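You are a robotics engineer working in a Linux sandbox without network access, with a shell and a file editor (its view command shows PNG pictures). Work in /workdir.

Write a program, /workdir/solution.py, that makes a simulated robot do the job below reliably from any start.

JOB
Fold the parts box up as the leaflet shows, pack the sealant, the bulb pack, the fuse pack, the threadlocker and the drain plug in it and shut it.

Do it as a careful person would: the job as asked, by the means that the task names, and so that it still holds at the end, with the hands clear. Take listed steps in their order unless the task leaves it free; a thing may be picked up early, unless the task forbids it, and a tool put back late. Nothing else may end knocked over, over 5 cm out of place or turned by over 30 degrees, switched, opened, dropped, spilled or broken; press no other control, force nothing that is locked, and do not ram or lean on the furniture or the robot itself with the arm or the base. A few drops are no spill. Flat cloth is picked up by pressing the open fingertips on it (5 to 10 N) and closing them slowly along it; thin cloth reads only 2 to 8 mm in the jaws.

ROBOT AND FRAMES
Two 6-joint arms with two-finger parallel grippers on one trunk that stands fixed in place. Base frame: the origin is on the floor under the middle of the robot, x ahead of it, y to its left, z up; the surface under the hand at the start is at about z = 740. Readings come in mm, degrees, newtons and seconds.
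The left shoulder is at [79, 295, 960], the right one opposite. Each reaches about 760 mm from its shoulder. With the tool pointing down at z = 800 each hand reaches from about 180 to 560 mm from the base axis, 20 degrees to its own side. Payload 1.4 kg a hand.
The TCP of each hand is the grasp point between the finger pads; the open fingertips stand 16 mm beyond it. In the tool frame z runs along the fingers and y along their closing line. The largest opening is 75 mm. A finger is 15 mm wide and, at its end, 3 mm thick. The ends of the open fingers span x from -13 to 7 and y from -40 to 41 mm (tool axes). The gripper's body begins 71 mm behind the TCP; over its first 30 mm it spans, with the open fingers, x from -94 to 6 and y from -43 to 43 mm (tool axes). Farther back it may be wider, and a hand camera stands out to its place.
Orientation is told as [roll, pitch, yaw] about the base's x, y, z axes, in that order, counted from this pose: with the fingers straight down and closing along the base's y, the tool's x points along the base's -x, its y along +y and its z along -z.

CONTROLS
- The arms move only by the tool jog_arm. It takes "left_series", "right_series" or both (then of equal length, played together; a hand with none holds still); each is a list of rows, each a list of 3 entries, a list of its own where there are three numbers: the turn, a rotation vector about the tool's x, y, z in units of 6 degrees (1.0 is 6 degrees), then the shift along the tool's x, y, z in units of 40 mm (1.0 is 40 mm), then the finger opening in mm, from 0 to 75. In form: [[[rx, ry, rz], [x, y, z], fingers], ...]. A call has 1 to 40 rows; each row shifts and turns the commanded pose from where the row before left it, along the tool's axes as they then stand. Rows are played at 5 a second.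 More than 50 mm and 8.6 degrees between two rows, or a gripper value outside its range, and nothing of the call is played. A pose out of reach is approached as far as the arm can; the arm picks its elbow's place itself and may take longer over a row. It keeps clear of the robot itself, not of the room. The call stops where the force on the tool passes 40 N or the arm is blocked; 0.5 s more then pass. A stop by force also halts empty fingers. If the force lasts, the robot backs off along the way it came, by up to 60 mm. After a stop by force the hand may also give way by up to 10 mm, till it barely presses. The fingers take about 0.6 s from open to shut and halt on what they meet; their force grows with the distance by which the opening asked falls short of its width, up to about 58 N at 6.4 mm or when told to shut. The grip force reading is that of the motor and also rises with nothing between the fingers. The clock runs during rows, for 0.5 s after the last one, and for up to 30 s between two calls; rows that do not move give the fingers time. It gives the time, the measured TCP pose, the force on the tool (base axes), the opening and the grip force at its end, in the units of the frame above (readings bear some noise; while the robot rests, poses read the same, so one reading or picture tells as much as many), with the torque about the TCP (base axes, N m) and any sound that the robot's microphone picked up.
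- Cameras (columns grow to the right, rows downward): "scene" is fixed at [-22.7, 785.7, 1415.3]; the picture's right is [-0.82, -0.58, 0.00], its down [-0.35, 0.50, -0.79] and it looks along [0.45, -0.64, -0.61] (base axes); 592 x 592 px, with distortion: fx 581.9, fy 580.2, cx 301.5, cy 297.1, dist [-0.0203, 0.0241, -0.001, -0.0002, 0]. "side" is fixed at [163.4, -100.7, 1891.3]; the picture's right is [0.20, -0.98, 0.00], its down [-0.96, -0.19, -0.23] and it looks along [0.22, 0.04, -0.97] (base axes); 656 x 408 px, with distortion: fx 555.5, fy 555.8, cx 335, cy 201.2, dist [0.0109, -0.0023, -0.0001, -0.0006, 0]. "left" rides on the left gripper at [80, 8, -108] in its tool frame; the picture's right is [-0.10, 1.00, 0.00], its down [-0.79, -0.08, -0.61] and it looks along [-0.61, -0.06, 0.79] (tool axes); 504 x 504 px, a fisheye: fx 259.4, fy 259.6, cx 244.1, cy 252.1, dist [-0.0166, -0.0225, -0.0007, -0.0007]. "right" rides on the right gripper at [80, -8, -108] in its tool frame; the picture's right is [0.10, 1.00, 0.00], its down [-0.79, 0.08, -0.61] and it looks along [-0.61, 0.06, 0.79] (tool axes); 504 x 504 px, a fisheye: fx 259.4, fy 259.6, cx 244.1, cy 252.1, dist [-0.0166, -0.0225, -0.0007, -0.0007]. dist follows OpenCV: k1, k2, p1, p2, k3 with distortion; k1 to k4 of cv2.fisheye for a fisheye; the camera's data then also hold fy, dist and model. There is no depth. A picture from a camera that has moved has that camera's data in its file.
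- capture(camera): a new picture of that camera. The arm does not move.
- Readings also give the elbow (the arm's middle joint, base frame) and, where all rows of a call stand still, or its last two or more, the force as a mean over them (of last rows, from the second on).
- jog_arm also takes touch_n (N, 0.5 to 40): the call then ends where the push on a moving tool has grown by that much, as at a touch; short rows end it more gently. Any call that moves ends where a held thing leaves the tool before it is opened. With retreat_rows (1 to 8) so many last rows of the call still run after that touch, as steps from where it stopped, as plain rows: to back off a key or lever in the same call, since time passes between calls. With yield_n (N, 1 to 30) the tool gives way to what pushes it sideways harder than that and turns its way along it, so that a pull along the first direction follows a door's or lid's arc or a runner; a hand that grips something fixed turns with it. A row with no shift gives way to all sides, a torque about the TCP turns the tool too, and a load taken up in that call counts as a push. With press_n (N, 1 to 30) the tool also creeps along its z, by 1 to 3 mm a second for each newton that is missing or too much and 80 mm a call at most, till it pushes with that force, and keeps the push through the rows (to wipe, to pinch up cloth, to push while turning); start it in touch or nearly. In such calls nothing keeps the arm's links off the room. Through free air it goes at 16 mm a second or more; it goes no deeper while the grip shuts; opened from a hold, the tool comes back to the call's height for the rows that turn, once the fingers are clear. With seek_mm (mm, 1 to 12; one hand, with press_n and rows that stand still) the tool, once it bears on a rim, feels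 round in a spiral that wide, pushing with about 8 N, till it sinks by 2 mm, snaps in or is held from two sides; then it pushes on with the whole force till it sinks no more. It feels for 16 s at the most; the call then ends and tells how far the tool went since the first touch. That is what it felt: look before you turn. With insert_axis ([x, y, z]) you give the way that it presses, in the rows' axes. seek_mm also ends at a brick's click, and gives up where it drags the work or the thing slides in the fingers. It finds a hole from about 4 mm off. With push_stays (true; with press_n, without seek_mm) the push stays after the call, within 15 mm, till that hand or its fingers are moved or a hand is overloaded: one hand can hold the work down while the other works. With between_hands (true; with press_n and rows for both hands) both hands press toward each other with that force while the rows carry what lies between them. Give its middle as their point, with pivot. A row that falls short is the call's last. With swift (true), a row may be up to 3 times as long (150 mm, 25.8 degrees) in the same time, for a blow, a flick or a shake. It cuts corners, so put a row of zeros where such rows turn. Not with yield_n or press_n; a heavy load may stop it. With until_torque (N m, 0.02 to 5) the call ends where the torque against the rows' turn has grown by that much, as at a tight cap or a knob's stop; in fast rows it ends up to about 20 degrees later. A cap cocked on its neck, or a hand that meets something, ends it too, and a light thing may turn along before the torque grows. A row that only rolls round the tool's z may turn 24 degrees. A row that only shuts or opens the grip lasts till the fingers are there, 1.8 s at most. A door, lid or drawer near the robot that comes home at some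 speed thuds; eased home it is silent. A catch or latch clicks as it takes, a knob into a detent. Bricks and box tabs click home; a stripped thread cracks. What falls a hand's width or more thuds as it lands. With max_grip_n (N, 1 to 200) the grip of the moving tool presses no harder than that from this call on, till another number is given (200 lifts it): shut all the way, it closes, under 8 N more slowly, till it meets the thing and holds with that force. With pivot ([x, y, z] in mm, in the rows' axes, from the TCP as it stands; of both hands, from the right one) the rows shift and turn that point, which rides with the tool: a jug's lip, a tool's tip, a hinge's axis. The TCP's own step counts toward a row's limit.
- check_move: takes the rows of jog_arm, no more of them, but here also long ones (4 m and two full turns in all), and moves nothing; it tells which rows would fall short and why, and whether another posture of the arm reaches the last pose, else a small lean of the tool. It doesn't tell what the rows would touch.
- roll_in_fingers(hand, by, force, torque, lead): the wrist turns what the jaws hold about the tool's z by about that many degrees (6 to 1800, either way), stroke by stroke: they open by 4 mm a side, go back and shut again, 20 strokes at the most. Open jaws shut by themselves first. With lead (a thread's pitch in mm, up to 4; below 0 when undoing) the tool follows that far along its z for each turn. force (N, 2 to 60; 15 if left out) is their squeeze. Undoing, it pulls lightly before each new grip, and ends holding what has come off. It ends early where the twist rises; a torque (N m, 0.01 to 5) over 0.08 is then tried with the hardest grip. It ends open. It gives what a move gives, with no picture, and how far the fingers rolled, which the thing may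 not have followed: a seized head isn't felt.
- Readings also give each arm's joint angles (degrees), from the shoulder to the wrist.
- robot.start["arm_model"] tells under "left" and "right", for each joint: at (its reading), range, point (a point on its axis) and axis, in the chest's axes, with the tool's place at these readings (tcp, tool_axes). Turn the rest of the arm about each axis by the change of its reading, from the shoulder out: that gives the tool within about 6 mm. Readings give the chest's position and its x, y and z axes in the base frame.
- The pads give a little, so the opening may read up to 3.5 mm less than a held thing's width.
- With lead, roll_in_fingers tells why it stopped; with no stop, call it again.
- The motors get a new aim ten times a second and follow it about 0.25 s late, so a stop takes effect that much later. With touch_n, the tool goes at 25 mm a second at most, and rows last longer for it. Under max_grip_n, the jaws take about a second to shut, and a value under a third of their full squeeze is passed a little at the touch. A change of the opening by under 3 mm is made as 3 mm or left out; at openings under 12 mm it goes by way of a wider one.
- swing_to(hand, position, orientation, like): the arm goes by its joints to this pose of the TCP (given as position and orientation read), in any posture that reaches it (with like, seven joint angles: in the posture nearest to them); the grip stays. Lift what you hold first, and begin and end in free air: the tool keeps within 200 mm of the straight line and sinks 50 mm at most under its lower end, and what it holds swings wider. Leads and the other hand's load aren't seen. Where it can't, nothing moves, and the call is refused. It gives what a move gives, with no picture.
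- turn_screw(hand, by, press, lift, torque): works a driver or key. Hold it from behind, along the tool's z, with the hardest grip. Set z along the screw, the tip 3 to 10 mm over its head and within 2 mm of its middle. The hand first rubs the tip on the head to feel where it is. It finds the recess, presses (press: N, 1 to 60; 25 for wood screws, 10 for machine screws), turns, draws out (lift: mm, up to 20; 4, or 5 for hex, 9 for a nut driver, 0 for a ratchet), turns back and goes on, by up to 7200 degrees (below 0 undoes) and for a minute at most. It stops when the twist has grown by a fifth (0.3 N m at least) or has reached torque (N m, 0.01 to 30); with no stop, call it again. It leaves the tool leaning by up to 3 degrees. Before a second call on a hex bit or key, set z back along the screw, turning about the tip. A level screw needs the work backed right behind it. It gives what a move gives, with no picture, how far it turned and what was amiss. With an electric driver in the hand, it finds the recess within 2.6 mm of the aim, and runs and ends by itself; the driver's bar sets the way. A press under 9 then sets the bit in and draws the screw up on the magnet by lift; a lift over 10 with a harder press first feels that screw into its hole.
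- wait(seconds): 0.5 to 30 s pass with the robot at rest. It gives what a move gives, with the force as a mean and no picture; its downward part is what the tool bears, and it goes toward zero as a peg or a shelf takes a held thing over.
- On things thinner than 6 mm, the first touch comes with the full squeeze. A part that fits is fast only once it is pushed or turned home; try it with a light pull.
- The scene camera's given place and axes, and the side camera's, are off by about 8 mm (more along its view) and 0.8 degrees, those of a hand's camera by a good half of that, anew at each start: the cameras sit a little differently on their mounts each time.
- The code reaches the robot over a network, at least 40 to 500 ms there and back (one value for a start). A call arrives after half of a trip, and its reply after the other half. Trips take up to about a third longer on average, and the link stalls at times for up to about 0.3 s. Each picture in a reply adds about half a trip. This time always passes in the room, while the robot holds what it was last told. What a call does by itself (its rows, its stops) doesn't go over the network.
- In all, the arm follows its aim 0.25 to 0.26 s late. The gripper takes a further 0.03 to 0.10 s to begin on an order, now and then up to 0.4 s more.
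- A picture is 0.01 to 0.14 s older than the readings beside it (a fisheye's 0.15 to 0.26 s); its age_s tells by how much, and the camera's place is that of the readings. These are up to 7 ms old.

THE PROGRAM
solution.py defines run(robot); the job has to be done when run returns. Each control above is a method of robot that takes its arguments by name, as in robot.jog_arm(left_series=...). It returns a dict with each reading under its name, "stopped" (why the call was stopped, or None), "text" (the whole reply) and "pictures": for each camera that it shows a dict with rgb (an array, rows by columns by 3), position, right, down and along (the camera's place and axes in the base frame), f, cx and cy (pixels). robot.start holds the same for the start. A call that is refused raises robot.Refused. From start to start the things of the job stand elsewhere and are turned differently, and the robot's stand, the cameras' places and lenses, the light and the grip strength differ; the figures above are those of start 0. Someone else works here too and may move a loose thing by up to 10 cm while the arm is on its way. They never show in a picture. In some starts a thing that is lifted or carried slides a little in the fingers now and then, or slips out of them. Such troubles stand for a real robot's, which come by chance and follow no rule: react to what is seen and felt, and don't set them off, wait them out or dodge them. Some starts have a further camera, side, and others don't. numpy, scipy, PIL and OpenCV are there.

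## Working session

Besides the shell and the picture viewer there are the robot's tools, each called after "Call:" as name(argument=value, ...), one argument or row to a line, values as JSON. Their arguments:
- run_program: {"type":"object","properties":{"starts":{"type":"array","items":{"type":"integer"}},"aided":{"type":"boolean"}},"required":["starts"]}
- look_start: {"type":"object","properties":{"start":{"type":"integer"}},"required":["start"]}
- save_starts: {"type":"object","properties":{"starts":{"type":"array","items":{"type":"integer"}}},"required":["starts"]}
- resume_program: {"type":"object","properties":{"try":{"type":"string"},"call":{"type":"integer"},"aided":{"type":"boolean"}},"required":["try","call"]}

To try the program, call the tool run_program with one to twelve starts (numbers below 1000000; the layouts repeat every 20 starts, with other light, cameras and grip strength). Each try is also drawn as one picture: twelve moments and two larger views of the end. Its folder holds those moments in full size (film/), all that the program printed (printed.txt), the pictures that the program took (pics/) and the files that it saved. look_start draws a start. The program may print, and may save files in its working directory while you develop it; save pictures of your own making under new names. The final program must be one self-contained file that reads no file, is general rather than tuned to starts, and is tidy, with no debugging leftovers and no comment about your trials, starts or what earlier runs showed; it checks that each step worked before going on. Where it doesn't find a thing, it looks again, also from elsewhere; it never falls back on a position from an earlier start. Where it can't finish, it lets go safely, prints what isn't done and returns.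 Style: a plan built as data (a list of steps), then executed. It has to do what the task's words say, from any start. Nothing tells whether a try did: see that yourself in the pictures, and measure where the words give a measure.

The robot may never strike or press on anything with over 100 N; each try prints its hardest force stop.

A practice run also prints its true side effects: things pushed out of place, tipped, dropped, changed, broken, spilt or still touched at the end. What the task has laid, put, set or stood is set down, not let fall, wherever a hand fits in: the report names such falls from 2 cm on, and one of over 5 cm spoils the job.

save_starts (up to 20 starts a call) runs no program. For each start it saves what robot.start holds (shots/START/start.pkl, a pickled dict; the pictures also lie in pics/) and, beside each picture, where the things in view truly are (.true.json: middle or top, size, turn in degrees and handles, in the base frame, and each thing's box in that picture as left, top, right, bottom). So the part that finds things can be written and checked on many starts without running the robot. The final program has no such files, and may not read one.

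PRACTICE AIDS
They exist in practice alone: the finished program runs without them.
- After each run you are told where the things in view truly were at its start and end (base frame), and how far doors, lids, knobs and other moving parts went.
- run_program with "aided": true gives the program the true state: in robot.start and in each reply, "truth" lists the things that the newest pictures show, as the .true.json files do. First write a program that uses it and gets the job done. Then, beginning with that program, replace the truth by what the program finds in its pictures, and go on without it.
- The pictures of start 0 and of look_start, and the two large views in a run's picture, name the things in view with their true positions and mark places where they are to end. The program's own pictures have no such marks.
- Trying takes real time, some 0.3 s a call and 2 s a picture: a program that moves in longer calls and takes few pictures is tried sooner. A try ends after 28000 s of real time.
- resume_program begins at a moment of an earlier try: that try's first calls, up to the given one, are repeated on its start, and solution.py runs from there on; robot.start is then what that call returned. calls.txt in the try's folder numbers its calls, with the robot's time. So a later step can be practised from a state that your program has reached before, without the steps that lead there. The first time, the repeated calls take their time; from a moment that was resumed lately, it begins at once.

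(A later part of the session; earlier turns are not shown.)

Call:
run_program(
  starts=[1,2,3,4,5,6],
  aided=true,
)

```text
start 1: the program crashed; ended at 0 s after 0 calls; force stops 0; side effects: none; picture: runs/073_start1/film.png
truly, at the start (base frame, mm): parts box middle [320.0, -111.0, 741.0], turned 9.0 degrees; sealant middle [536.0, -402.0, 751.0], turned 80.0 degrees; parts box inside top [320.0, -110.0, 743.0], turned 9.0 degrees; bulb pack middle [217.0, -377.0, 751.0], turned 62.0 degrees; fuse pack middle [498.0, -258.0, 749.0], turned -137.0 degrees; threadlocker middle [394.0, 454.0, 750.0], turned 131.0 degrees; drain plug middle [405.0, 257.0, 751.0], turned -119.0 degrees; parts box lid middle [286.0, 97.0, 741.0], turned to 0.0 degrees (shut 90.0, open 0.0); parts box back wall middle [302.0, -5.0, 741.0], turned to -0.0 degrees (shut 90.0, open 0.0); parts box left lid wing middle [169.0, 81.0, 741.0], turned to 0.0 degrees (shut 90.0, open 0.0); parts box front wall middle [337.0, -218.0, 741.0], turned to -0.0 degrees (shut 90.0, open 0.0); parts box left back ear middle [176.0, -26.0, 741.0], turned to 0.0 degrees (shut 90.0, open 0.0); parts box lid flap middle [270.0, 194.0, 741.0], turned to 0.0 degrees (shut 90.0, open 0.0); parts box wall top middle [342.0, -248.0, 741.0], turned to -0.0 degrees (shut 90.0, open 0.0); parts box right lid wing middle [401.0, 119.0, 741.0], turned to 0.0 degrees (shut 90.0, open 0.0); parts box left front ear middle [211.0, -238.0, 741.0], turned to -0.0 degrees (shut 90.0, open 0.0)
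truly, at the end (base frame, mm): parts box middle [320.0, -111.0, 741.0], turned 9.0 degrees; sealant middle [536.0, -402.0, 751.0], turned 80.0 degrees; parts box inside top [320.0, -110.0, 743.0], turned 9.0 degrees; bulb pack middle [217.0, -377.0, 751.0], turned 62.0 degrees; fuse pack middle [498.0, -258.0, 749.0], turned -137.0 degrees; threadlocker middle [394.0, 454.0, 750.0], turned 131.0 degrees; drain plug middle [405.0, 257.0, 751.0], turned -119.0 degrees; parts box lid middle [286.0, 97.0, 741.0], turned to 0.0 degrees (shut 90.0, open 0.0); parts box back wall middle [302.0, -5.0, 741.0], turned to -0.0 degrees (shut 90.0, open 0.0); parts box left lid wing middle [169.0, 81.0, 741.0], turned to 0.0 degrees (shut 90.0, open 0.0); parts box front wall middle [337.0, -218.0, 741.0], turned to -0.0 degrees (shut 90.0, open 0.0); parts box left back ear middle [176.0, -26.0, 741.0], turned to 0.0 degrees (shut 90.0, open 0.0); parts box lid flap middle [270.0, 194.0, 741.0], turned to 0.0 degrees (shut 90.0, open 0.0); parts box wall top middle [342.0, -248.0, 741.0], turned to -0.0 degrees (shut 90.0, open 0.0); parts box right lid wing middle [401.0, 119.0, 741.0], turned to 0.0 degrees (shut 90.0, open 0.0); parts box left front ear middle [211.0, -238.0, 741.0], turned to -0.0 degrees (shut 90.0, open 0.0)
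truly, parts that move: parts box lid turns from 90 (shut) to 0 (open) degrees: 0 at the start, 0 to 0 on the way, 0 at the end; parts box back wall turns from 90 (shut) to 0 (open) degrees: -0 at the start, -0 to -0 on the way, -0 at the end; parts box left lid wing turns from 90 (shut) to 0 (open) degrees: 0 at the start, 0 to 0 on the way, 0 at the end; parts box front wall turns from 90 (shut) to 0 (open) degrees: -0 at the start, -0 to -0 on the way, -0 at the end; parts box left back ear turns from 90 (shut) to 0 (open) degrees: 0 at the start, 0 to 0 on the way, 0 at the end; parts box lid flap turns from 90 (shut) to 0 (open) degrees: 0 at the start, 0 to 0 on the way, 0 at the end; parts box wall top turns from 90 (shut) to 0 (open) degrees: -0 at the start, -0 to -0 on the way, -0 at the end; parts box right lid wing turns from 90 (shut) to 0 (open) degrees: 0 at the start, 0 to 0 on the way, 0 at the end
ile "scipy/linalg/_cythonized_array_utils.pyx", line 11, in init scipy.linalg._cythonized_array_utils
    from scipy._lib._array_api import (Array, array_namespace, is_lazy_array,
                                       is_numpy, is_marray, xp_result_device,
                                       xp_size, xp_result_type)
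    from scipy._lib.array_api_compat import (
    ...<11 lines>...
    )
    from numpy import *  # noqa: F403  # pyright: ignore[reportWildcardImportFromLibrary]
    ^^^^^^^^^^^^^^^^^^^
  File "<frozen importlib._bootstrap>", line 1418, in _handle_fromlist
  File "<frozen importlib._bootstrap>", line 1420, in _handle_fromlist
    import numpy.testing as testing
    from ._private import extbuild
    import pathlib
    from ._local import *
    import ntpath
  File "<frozen importlib._bootstrap>", line 1360, in _find_and_load
  File "<frozen importlib._bootstrap>", line 1331, in _find_and_load_unlocked
  File "<frozen importlib._bootstrap>", line 935, in _load_unlocked
  File "<frozen importlib._bootstrap>", line 1176, in exec_module
  File "<frozen ntpath>", line 172, in <module>
  File "/workdir/dev/nt.py", line 3, in <module>
    for d in sorted(glob.glob('/workdir/runs/'+sys.argv[1]+'*')):
                                               ~~~~~~~~^^^
IndexError: list index out of range

start 2: the program crashed; ended at 0 s after 0 calls; force stops 0; side effects: none; picture: runs/073_start2/film.png
truly, at the start (base frame, mm): parts box middle [470.0, -123.0, 741.0], turned 19.0 degrees; sealant middle [541.0, -396.0, 751.0], turned 0.0 degrees; parts box inside top [469.0, -122.0, 743.0], turned 19.0 degrees; bulb pack middle [395.0, -419.0, 751.0], turned 130.0 degrees; fuse pack middle [648.0, -480.0, 749.0], turned -171.0 degrees; threadlocker middle [433.0, 400.0, 750.0], turned 143.0 degrees; drain plug middle [523.0, 240.0, 751.0], turned -11.0 degrees; parts box lid flap middle [371.0, 170.0, 741.0], turned to 0.0 degrees (shut 90.0, open 0.0); parts box left front ear middle [383.0, -266.0, 741.0], turned to -0.0 degrees (shut 90.0, open 0.0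); parts box lid middle [402.0, 77.0, 741.0], turned to 0.0 degrees (shut 90.0, open 0.0); parts box right lid wing middle [513.0, 118.0, 741.0], turned to 0.0 degrees (shut 90.0, open 0.0); parts box left lid wing middle [290.0, 43.0, 741.0], turned to 0.0 degrees (shut 90.0, open 0.0); parts box inner wall middle [523.0, -282.0, 741.0], turned to -0.0 degrees (shut 90.0, open 0.0)
truly, at the end (base frame, mm): parts box middle [470.0, -123.0, 741.0], turned 19.0 degrees; sealant middle [541.0, -396.0, 751.0], turned 0.0 degrees; parts box inside top [469.0, -122.0, 743.0], turned 19.0 degrees; bulb pack middle [395.0, -419.0, 751.0], turned 130.0 degrees; fuse pack middle [648.0, -480.0, 749.0], turned -171.0 degrees; threadlocker middle [433.0, 400.0, 750.0], turned 143.0 degrees; drain plug middle [523.0, 240.0, 751.0], turned -11.0 degrees; parts box lid flap middle [371.0, 170.0, 741.0], turned to 0.0 degrees (shut 90.0, open 0.0); parts box left front ear middle [383.0, -266.0, 741.0], turned to -0.0 degrees (shut 90.0, open 0.0); parts box lid middle [402.0, 77.0, 741.0], turned to 0.0 degrees (shut 90.0, open 0.0); parts box right lid wing middle [513.0, 118.0, 741.0], turned to 0.0 degrees (shut 90.0, open 0.0); parts box left lid wing middle [290.0, 43.0, 741.0], turned to 0.0 degrees (shut 90.0, open 0.0); parts box inner wall middle [523.0, -282.0, 741.0], turned to -0.0 degrees (shut 90.0, open 0.0)
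truly, parts that move: parts box lid flap turns from 90 (shut) to 0 (open) degrees: 0 at the start, 0 to 0 on the way, 0 at the end; parts box left front ear turns from 90 (shut) to 0 (open) degrees: -0 at the start, -0 to -0 on the way, -0 at the end; parts box lid turns from 90 (shut) to 0 (open) degrees: 0 at the start, 0 to 0 on the way, 0 at the end; parts box right lid wing turns from 90 (shut) to 0 (open) degrees: 0 at the start, 0 to 0 on the way, 0 at the end; parts box left lid wing turns from 90 (shut) to 0 (open) degrees: 0 at the start, 0 to 0 on the way, 0 at the end; parts box inner wall turns from 90 (shut) to 0 (open) degrees: -0 at the start, -0 to -0 on the way, -0 at the end
y, xp_result_device,
                                       xp_size, xp_result_type)
    from scipy._lib.array_api_compat import (
    ...<11 lines>...
    )
    from numpy import *  # noqa: F403  # pyright: ignore[reportWildcardImportFromLibrary]
    ^^^^^^^^^^^^^^^^^^^
  File "<frozen importlib._bootstrap>", line 1418, in _handle_fromlist
  File "<frozen importlib._bootstrap>", line 1420, in _handle_fromlist
    import numpy.f2py as f2py
    from . import diagnose, f2py2e
    from . import (
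    ...<8 lines>...
    )
    from .crackfortran import markoutercomma
    from pathlib import Path
    from ._local import *
    import ntpath
  File "<frozen importlib._bootstrap>", line 1360, in _find_and_load
  File "<frozen importlib._bootstrap>", line 1331, in _find_and_load_unlocked
  File "<frozen importlib._bootstrap>", line 935, in _load_unlocked
  File "<frozen importlib._bootstrap>", line 1176, in exec_module
  File "<frozen ntpath>", line 172, in <module>
  File "/workdir/dev/nt.py", line 3, in <module>
    for d in sorted(glob.glob('/workdir/runs/'+sys.argv[1]+'*')):
                                               ~~~~~~~~^^^
IndexError: list index out of range

start 3: the program crashed; ended at 0 s after 0 calls; force stops 0; side effects: none; picture: runs/073_start3/film.png
truly, at the start (base frame, mm): parts box middle [343.0, -167.0, 741.0], turned 3.0 degrees; sealant middle [563.0, -510.0, 751.0], turned 130.0 degrees; parts box inside top [343.0, -165.0, 743.0], turned 3.0 degrees; bulb pack middle [400.0, -453.0, 751.0], turned -69.0 degrees; fuse pack middle [684.0, -387.0, 749.0], turned 164.0 degrees; threadlocker middle [479.0, 202.0, 750.0], turned 177.0 degrees; drain plug middle [560.0, 269.0, 751.0], turned 148.0 degrees; parts box front wall middle [348.0, -275.0, 741.0], turned to -0.0 degrees (shut 90.0, open 0.0); parts box wall top middle [349.0, -305.0, 741.0], turned to -0.0 degrees (shut 90.0, open 0.0); parts box left front ear middle [220.0, -280.0, 741.0], turned to -0.0 degrees (shut 90.0, open 0.0); parts box inner wall middle [350.0, -334.0, 741.0], turned to -0.0 degrees (shut 90.0, open 0.0); parts box left side middle [215.0, -172.0, 741.0], turned to 0.0 degrees (shut 90.0, open 0.0); parts box right front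 ear middle [476.0, -269.0, 741.0], turned to -0.0 degrees (shut 90.0, open 0.0); parts box right side middle [471.0, -161.0, 741.0], turned to 0.0 degrees (shut 90.0, open 0.0); parts box lid flap middle [330.0, 143.0, 741.0], turned to 0.0 degrees (shut 90.0, open 0.0); parts box back wall middle [338.0, -59.0, 741.0], turned to -0.0 degrees (shut 90.0, open 0.0)
truly, at the end (base frame, mm): parts box middle [343.0, -167.0, 741.0], turned 3.0 degrees; sealant middle [563.0, -510.0, 751.0], turned 130.0 degrees; parts box inside top [343.0, -165.0, 743.0], turned 3.0 degrees; bulb pack middle [400.0, -453.0, 751.0], turned -69.0 degrees; fuse pack middle [684.0, -387.0, 749.0], turned 164.0 degrees; threadlocker middle [479.0, 202.0, 750.0], turned 177.0 degrees; drain plug middle [560.0, 269.0, 751.0], turned 148.0 degrees; parts box front wall middle [348.0, -275.0, 741.0], turned to -0.0 degrees (shut 90.0, open 0.0); parts box wall top middle [349.0, -305.0, 741.0], turned to -0.0 degrees (shut 90.0, open 0.0); parts box left front ear middle [220.0, -280.0, 741.0], turned to -0.0 degrees (shut 90.0, open 0.0); parts box inner wall middle [350.0, -334.0, 741.0], turned to -0.0 degrees (shut 90.0, open 0.0); parts box left side middle [215.0, -172.0, 741.0], turned to 0.0 degrees (shut 90.0, open 0.0); parts box right front ear middle [476.0, -269.0, 741.0], turned to -0.0 degrees (shut 90.0, open 0.0); parts box right side middle [471.0, -161.0, 741.0], turned to 0.0 degrees (shut 90.0, open 0.0); parts box lid flap middle [330.0, 143.0, 741.0], turned to 0.0 degrees (shut 90.0, open 0.0); parts box back wall middle [338.0, -59.0, 741.0], turned to -0.0 degrees (shut 90.0, open 0.0)
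truly, parts that move: parts box front wall turns from 90 (shut) to 0 (open) degrees: -0 at the start, -0 to -0 on the way, -0 at the end; parts box wall top turns from 90 (shut) to 0 (open) degrees: -0 at the start, -0 to -0 on the way, -0 at the end; parts box left front ear turns from 90 (shut) to 0 (open) degrees: -0 at the start, -0 to -0 on the way, -0 at the end; parts box inner wall turns from 90 (shut) to 0 (open) degrees: -0 at the start, -0 to -0 on the way, -0 at the end; parts box left side turns from 90 (shut) to 0 (open) degrees: 0 at the start, 0 to 0 on the way, 0 at the end; parts box right front ear turns from 90 (shut) to 0 (open) degrees: -0 at the start, -0 to -0 on the way, -0 at the end; parts box right side turns from 90 (shut) to 0 (open) degrees: 0 at the start, 0 to 0 on the way, 0 at the end; parts box lid flap turns from 90 (shut) to 0 (open) degrees: 0 at the start, 0 to 0 on the way, 0 at the end
y, xp_result_device,
                                       xp_size, xp_result_type)
    from scipy._lib.array_api_compat import (
    ...<11 lines>...
    )
    from numpy import *  # noqa: F403  # pyright: ignore[reportWildcardImportFromLibrary]
    ^^^^^^^^^^^^^^^^^^^
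  File "<frozen importlib._bootstrap>", line 1418, in _handle_fromlist
  File "<frozen importlib._bootstrap>", line 1420, in _handle_fromlist
    import numpy.f2py as f2py
    from . import diagnose, f2py2e
    from . import (
    ...<8 lines>...
    )
    from .crackfortran import markoutercomma
    from pathlib import Path
    from ._local import *
    import ntpath
  File "<frozen importlib._bootstrap>", line 1360, in _find_and_load
  File "<frozen importlib._bootstrap>", line 1331, in _find_and_load_unlocked
  File "<frozen importlib._bootstrap>", line 935, in _load_unlocked
  File "<frozen importlib._bootstrap>", line 1176, in exec_module
  File "<frozen ntpath>", line 172, in <module>
  File "/workdir/dev/nt.py", line 3, in <module>
    for d in sorted(glob.glob('/workdir/runs/'+sys.argv[1]+'*')):
                                               ~~~~~~~~^^^
IndexError: list index out of range

start 4: the program crashed; ended at 0 s after 0 calls; force stops 0; side effects: none; picture: runs/073_start4/film.png
truly, at the start (base frame, mm): parts box middle [482.0, 3.0, 741.0], turned -2.0 degrees; sealant middle [426.0, -310.0, 751.0], turned -28.0 degrees; parts box inside top [482.0, 5.0, 743.0], turned -2.0 degrees; bulb pack middle [319.0, -212.0, 751.0], turned -124.0 degrees; fuse pack middle [498.0, -396.0, 749.0], turned 148.0 degrees; threadlocker middle [237.0, 324.0, 750.0], turned -104.0 degrees; drain plug middle [349.0, 532.0, 751.0], turned -120.0 degrees; parts box left back ear middle [358.0, 115.0, 741.0], turned to 0.0 degrees (shut 90.0, open 0.0); parts box left lid wing middle [372.0, 222.0, 741.0], turned to 0.0 degrees (shut 90.0, open 0.0); parts box left side middle [354.0, 7.0, 741.0], turned to 0.0 degrees (shut 90.0, open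 0.0); parts box left front ear middle [351.0, -100.0, 741.0], turned to -0.0 degrees (shut 90.0, open 0.0); parts box back wall middle [486.0, 111.0, 741.0], turned to -0.0 degrees (shut 90.0, open 0.0); parts box lid middle [489.0, 214.0, 741.0], turned to 0.0 degrees (shut 90.0, open 0.0); parts box inner wall middle [477.0, -164.0, 741.0], turned to -0.0 degrees (shut 90.0, open 0.0); parts box wall top middle [478.0, -135.0, 741.0], turned to -0.0 degrees (shut 90.0, open 0.0); parts box front wall middle [479.0, -105.0, 741.0], turned to -0.0 degrees (shut 90.0, open 0.0)
truly, at the end (base frame, mm): parts box middle [482.0, 3.0, 741.0], turned -2.0 degrees; sealant middle [426.0, -310.0, 751.0], turned -28.0 degrees; parts box inside top [482.0, 5.0, 743.0], turned -2.0 degrees; bulb pack middle [319.0, -212.0, 751.0], turned -124.0 degrees; fuse pack middle [498.0, -396.0, 749.0], turned 148.0 degrees; threadlocker middle [237.0, 324.0, 750.0], turned -104.0 degrees; drain plug middle [349.0, 532.0, 751.0], turned -120.0 degrees; parts box left back ear middle [358.0, 115.0, 741.0], turned to 0.0 degrees (shut 90.0, open 0.0); parts box left lid wing middle [372.0, 222.0, 741.0], turned to 0.0 degrees (shut 90.0, open 0.0); parts box left side middle [354.0, 7.0, 741.0], turned to 0.0 degrees (shut 90.0, open 0.0); parts box left front ear middle [351.0, -100.0, 741.0], turned to -0.0 degrees (shut 90.0, open 0.0); parts box back wall middle [486.0, 111.0, 741.0], turned to -0.0 degrees (shut 90.0, open 0.0); parts box lid middle [489.0, 214.0, 741.0], turned to 0.0 degrees (shut 90.0, open 0.0); parts box inner wall middle [477.0, -164.0, 741.0], turned to -0.0 degrees (shut 90.0, open 0.0); parts box wall top middle [478.0, -135.0, 741.0], turned to -0.0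 degrees (shut 90.0, open 0.0); parts box front wall middle [479.0, -105.0, 741.0], turned to -0.0 degrees (shut 90.0, open 0.0)
truly, parts that move: parts box left back ear turns from 90 (shut) to 0 (open) degrees: 0 at the start, 0 to 0 on the way, 0 at the end; parts box left lid wing turns from 90 (shut) to 0 (open) degrees: 0 at the start, 0 to 0 on the way, 0 at the end; parts box left side turns from 90 (shut) to 0 (open) degrees: 0 at the start, 0 to 0 on the way, 0 at the end; parts box left front ear turns from 90 (shut) to 0 (open) degrees: -0 at the start, -0 to -0 on the way, -0 at the end; parts box back wall turns from 90 (shut) to 0 (open) degrees: -0 at the start, -0 to -0 on the way, -0 at the end; parts box lid turns from 90 (shut) to 0 (open) degrees: 0 at the start, 0 to 0 on the way, 0 at the end; parts box inner wall turns from 90 (shut) to 0 (open) degrees: -0 at the start, -0 to -0 on the way, -0 at the end; parts box wall top turns from 90 (shut) to 0 (open) degrees: -0 at the start, -0 to -0 on the way, -0 at the end
y, xp_result_device,
                                       xp_size, xp_result_type)
    from scipy._lib.array_api_compat import (
    ...<11 lines>...
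    )
    from numpy import *  # noqa: F403  # pyright: ignore[reportWildcardImportFromLibrary]
    ^^^^^^^^^^^^^^^^^^^
  File "<frozen importlib._bootstrap>", line 1418, in _handle_fromlist
  File "<frozen importlib._bootstrap>", line 1420, in _handle_fromlist
    import numpy.f2py as f2py
    from . import diagnose, f2py2e
    from . import (
    ...<8 lines>...
    )
    from .crackfortran import markoutercomma
    from pathlib import Path
    from ._local import *
    import ntpath
  File "<frozen importlib._bootstrap>", line 1360, in _find_and_load
  File "<frozen importlib._bootstrap>", line 1331, in _find_and_load_unlocked
  File "<frozen importlib._bootstrap>", line 935, in _load_unlocked
  File "<frozen importlib._bootstrap>", line 1176, in exec_module
  File "<frozen ntpath>", line 172, in <module>
  File "/workdir/dev/nt.py", line 3, in <module>
    for d in sorted(glob.glob('/workdir/runs/'+sys.argv[1]+'*')):
                                               ~~~~~~~~^^^
IndexError: list index out of range

start 5: the program crashed; ended at 0 s after 0 calls; force stops 0; side effects: none; picture: runs/073_start5/film.png
truly, at the start (base frame, mm): parts box middle [446.0, 86.0, 741.0], turned 23.0 degrees; sealant middle [748.0, -242.0, 751.0], turned -82.0 degrees; parts box inside top [445.0, 87.0, 743.0], turned 23.0 degrees; bulb pack middle [456.0, -261.0, 751.0], turned -22.0 degrees; fuse pack middle [652.0, -153.0, 749.0], turned -112.0 degrees; threadlocker middle [724.0, 477.0, 750.0], turned 104.0 degrees; drain plug middle [539.0, 408.0, 751.0], turned -82.0 degrees; parts box back wall middle [403.0, 185.0, 741.0], turned to -0.0 degrees (shut 90.0, open 0.0); parts box left back ear middle [286.0, 135.0, 741.0], turned to 0.0 degrees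 (shut 90.0, open 0.0); parts box lid middle [363.0, 280.0, 741.0], turned to 0.0 degrees (shut 90.0, open 0.0); parts box left lid wing middle [254.0, 237.0, 741.0], turned to 0.0 degrees (shut 90.0, open 0.0); parts box left side middle [328.0, 36.0, 741.0], turned to 0.0 degrees (shut 90.0, open 0.0); parts box right back ear middle [521.0, 235.0, 741.0], turned to 0.0 degrees (shut 90.0, open 0.0); parts box right lid wing middle [470.0, 329.0, 741.0], turned to 0.0 degrees (shut 90.0, open 0.0); parts box right side middle [564.0, 136.0, 741.0], turned to 0.0 degrees (shut 90.0, open 0.0); parts box lid flap middle [324.0, 371.0, 741.0], turned to 0.0 degrees (shut 90.0, open 0.0)
truly, at the end (base frame, mm): parts box middle [446.0, 86.0, 741.0], turned 23.0 degrees; sealant middle [748.0, -242.0, 751.0], turned -82.0 degrees; parts box inside top [445.0, 87.0, 743.0], turned 23.0 degrees; bulb pack middle [456.0, -261.0, 751.0], turned -22.0 degrees; fuse pack middle [652.0, -153.0, 749.0], turned -112.0 degrees; threadlocker middle [724.0, 477.0, 750.0], turned 104.0 degrees; drain plug middle [539.0, 408.0, 751.0], turned -82.0 degrees; parts box back wall middle [403.0, 185.0, 741.0], turned to -0.0 degrees (shut 90.0, open 0.0); parts box left back ear middle [286.0, 135.0, 741.0], turned to 0.0 degrees (shut 90.0, open 0.0); parts box lid middle [363.0, 280.0, 741.0], turned to 0.0 degrees (shut 90.0, open 0.0); parts box left lid wing middle [254.0, 237.0, 741.0], turned to 0.0 degrees (shut 90.0, open 0.0); parts box left side middle [328.0, 36.0, 741.0], turned to 0.0 degrees (shut 90.0, open 0.0); parts box right back ear middle [521.0, 235.0, 741.0], turned to 0.0 degrees (shut 90.0, open 0.0); parts box right lid wing middle [470.0, 329.0, 741.0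], turned to 0.0 degrees (shut 90.0, open 0.0); parts box right side middle [564.0, 136.0, 741.0], turned to 0.0 degrees (shut 90.0, open 0.0); parts box lid flap middle [324.0, 371.0, 741.0], turned to 0.0 degrees (shut 90.0, open 0.0)
truly, parts that move: parts box back wall turns from 90 (shut) to 0 (open) degrees: -0 at the start, -0 to -0 on the way, -0 at the end; parts box left back ear turns from 90 (shut) to 0 (open) degrees: 0 at the start, 0 to 0 on the way, 0 at the end; parts box lid turns from 90 (shut) to 0 (open) degrees: 0 at the start, 0 to 0 on the way, 0 at the end; parts box left lid wing turns from 90 (shut) to 0 (open) degrees: 0 at the start, 0 to 0 on the way, 0 at the end; parts box left side turns from 90 (shut) to 0 (open) degrees: 0 at the start, 0 to 0 on the way, 0 at the end; parts box right back ear turns from 90 (shut) to 0 (open) degrees: 0 at the start, 0 to 0 on the way, 0 at the end; parts box right lid wing turns from 90 (shut) to 0 (open) degrees: 0 at the start, 0 to 0 on the way, 0 at the end; parts box right side turns from 90 (shut) to 0 (open) degrees: 0 at the start, 0 to 0 on the way, 0 at the end
ile "scipy/linalg/_cythonized_array_utils.pyx", line 11, in init scipy.linalg._cythonized_array_utils
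    from scipy._lib._array_api import (Array, array_namespace, is_lazy_array,
                                       is_numpy, is_marray, xp_result_device,
                                       xp_size, xp_result_type)
    from scipy._lib.array_api_compat import (
    ...<11 lines>...
    )
    from numpy import *  # noqa: F403  # pyright: ignore[reportWildcardImportFromLibrary]
    ^^^^^^^^^^^^^^^^^^^
  File "<frozen importlib._bootstrap>", line 1418, in _handle_fromlist
  File "<frozen importlib._bootstrap>", line 1420, in _handle_fromlist
    import numpy.testing as testing
    from ._private import extbuild
    import pathlib
    from ._local import *
    import ntpath
  File "<frozen importlib._bootstrap>", line 1360, in _find_and_load
  File "<frozen importlib._bootstrap>", line 1331, in _find_and_load_unlocked
  File "<frozen importlib._bootstrap>", line 935, in _load_unlocked
  File "<frozen importlib._bootstrap>", line 1176, in exec_module
  File "<frozen ntpath>", line 172, in <module>
  File "/workdir/dev/nt.py", line 3, in <module>
    for d in sorted(glob.glob('/workdir/runs/'+sys.argv[1]+'*')):
                                               ~~~~~~~~^^^
IndexError: list index out of range

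start 6: the program crashed; ended at 0 s after 0 calls; force stops 0; side effects: none; picture: runs/073_start6/film.png
truly, at the start (base frame, mm): parts box middle [413.0, 35.0, 741.0], turned 34.0 degrees; sealant middle [361.0, -272.0, 751.0], turned -147.0 degrees; parts box inside top [412.0, 36.0, 743.0], turned 34.0 degrees; bulb pack middle [533.0, -184.0, 751.0], turned 60.0 degrees; fuse pack middle [615.0, -315.0, 749.0], turned -44.0 degrees; threadlocker middle [375.0, 461.0, 750.0], turned -85.0 degrees; drain plug middle [454.0, 446.0, 751.0], turned 142.0 degrees; parts box lid middle [293.0, 209.0, 741.0], turned to -0.0 degrees (shut 90.0, open 0.0); parts box back wall middle [351.0, 124.0, 741.0], turned to -0.0 degrees (shut 90.0, open 0.0); parts box left lid wing middle [194.0, 146.0, 741.0], turned to 0.0 degrees (shut 90.0, open 0.0); parts box left back ear middle [246.0, 51.0, 741.0], turned to 0.0 degrees (shut 90.0, open 0.0); parts box lid flap middle [237.0, 290.0, 741.0], turned to 0.0 degrees (shut 90.0, open 0.0); parts box right lid wing middle [388.0, 278.0, 741.0], turned to 0.0 degrees (shut 90.0, open 0.0); parts box right back ear middle [457.0, 196.0, 741.0], turned to 0.0 degrees (shut 90.0, open 0.0); parts box left side middle [307.0, -38.0, 741.0], turned to 0.0 degrees (shut 90.0, open 0.0); parts box right side middle [518.0, 107.0, 741.0], turned to 0.0 degrees (shut 90.0, open 0.0)
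truly, at the end (base frame, mm): parts box middle [413.0, 35.0, 741.0], turned 34.0 degrees; sealant middle [361.0, -272.0, 751.0], turned -147.0 degrees; parts box inside top [412.0, 36.0, 743.0], turned 34.0 degrees; bulb pack middle [533.0, -184.0, 751.0], turned 60.0 degrees; fuse pack middle [615.0, -315.0, 749.0], turned -44.0 degrees; threadlocker middle [375.0, 461.0, 750.0], turned -85.0 degrees; drain plug middle [454.0, 446.0, 751.0], turned 142.0 degrees; parts box lid middle [293.0, 209.0, 741.0], turned to -0.0 degrees (shut 90.0, open 0.0); parts box back wall middle [351.0, 124.0, 741.0], turned to -0.0 degrees (shut 90.0, open 0.0); parts box left lid wing middle [194.0, 146.0, 741.0], turned to 0.0 degrees (shut 90.0, open 0.0); parts box left back ear middle [246.0, 51.0, 741.0], turned to 0.0 degrees (shut 90.0, open 0.0); parts box lid flap middle [237.0, 290.0, 741.0], turned to 0.0 degrees (shut 90.0, open 0.0); parts box right lid wing middle [388.0, 278.0, 741.0], turned to 0.0 degrees (shut 90.0, open 0.0); parts box right back ear middle [457.0, 196.0, 741.0], turned to 0.0 degrees (shut 90.0, open 0.0); parts box left side middle [307.0, -38.0, 741.0], turned to 0.0 degrees (shut 90.0, open 0.0); parts box right side middle [518.0, 107.0, 741.0], turned to 0.0 degrees (shut 90.0, open 0.0)
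truly, parts that move: parts box lid turns from 90 (shut) to 0 (open) degrees: -0 at the start, -0 to -0 on the way, -0 at the end; parts box back wall turns from 90 (shut) to 0 (open) degrees: -0 at the start, -0 to -0 on the way, -0 at the end; parts box left lid wing turns from 90 (shut) to 0 (open) degrees: 0 at the start, 0 to 0 on the way, 0 at the end; parts box left back ear turns from 90 (shut) to 0 (open) degrees: 0 at the start, 0 to 0 on the way, 0 at the end; parts box lid flap turns from 90 (shut) to 0 (open) degrees: 0 at the start, 0 to 0 on the way, 0 at the end; parts box right lid wing turns from 90 (shut) to 0 (open) degrees: 0 at the start, 0 to 0 on the way, 0 at the end; parts box right back ear turns from 90 (shut) to 0 (open) degrees: 0 at the start, 0 to 0 on the way, 0 at the end; parts box left side turns from 90 (shut) to 0 (open) degrees: 0 at the start, 0 to 0 on the way, 0 at the end
ile "scipy/linalg/_cythonized_array_utils.pyx", line 11, in init scipy.linalg._cythonized_array_utils
    from scipy._lib._array_api import (Array, array_namespace, is_lazy_array,
                                       is_numpy, is_marray, xp_result_device,
                                       xp_size, xp_result_type)
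    from scipy._lib.array_api_compat import (
    ...<11 lines>...
    )
    from numpy import *  # noqa: F403  # pyright: ignore[reportWildcardImportFromLibrary]
    ^^^^^^^^^^^^^^^^^^^
  File "<frozen importlib._bootstrap>", line 1418, in _handle_fromlist
  File "<frozen importlib._bootstrap>", line 1420, in _handle_fromlist
    import numpy.testing as testing
    from ._private import extbuild
    import pathlib
    from ._local import *
    import ntpath
  File "<frozen importlib._bootstrap>", line 1360, in _find_and_load
  File "<frozen importlib._bootstrap>", line 1331, in _find_and_load_unlocked
  File "<frozen importlib._bootstrap>", line 935, in _load_unlocked
  File "<frozen importlib._bootstrap>", line 1176, in exec_module
  File "<frozen ntpath>", line 172, in <module>
  File "/workdir/dev/nt.py", line 3, in <module>
    for d in sorted(glob.glob('/workdir/runs/'+sys.argv[1]+'*')):
                                               ~~~~~~~~^^^
IndexError: list index out of range
```

```bash
cd /workdir/dev; python nt.py 073
```

```text
== 073_start1Traceback (most recent call last):
  File "/workdir/dev/nt.py", line 5, in <module>
    for l in open(d+'/notes.txt'):
             ~~~~^^^^^^^^^^^^^^^^
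FileNotFoundError: [Errno 2] No such file or directory: '/workdir/runs/073_start1/notes.txt'
```

```bash
cd /workdir/dev && mv nt.py notable.py && rm -f __pycache__/nt.* && cd .. && python -c "import solution; print('import ok')"
```

```text
import ok
```

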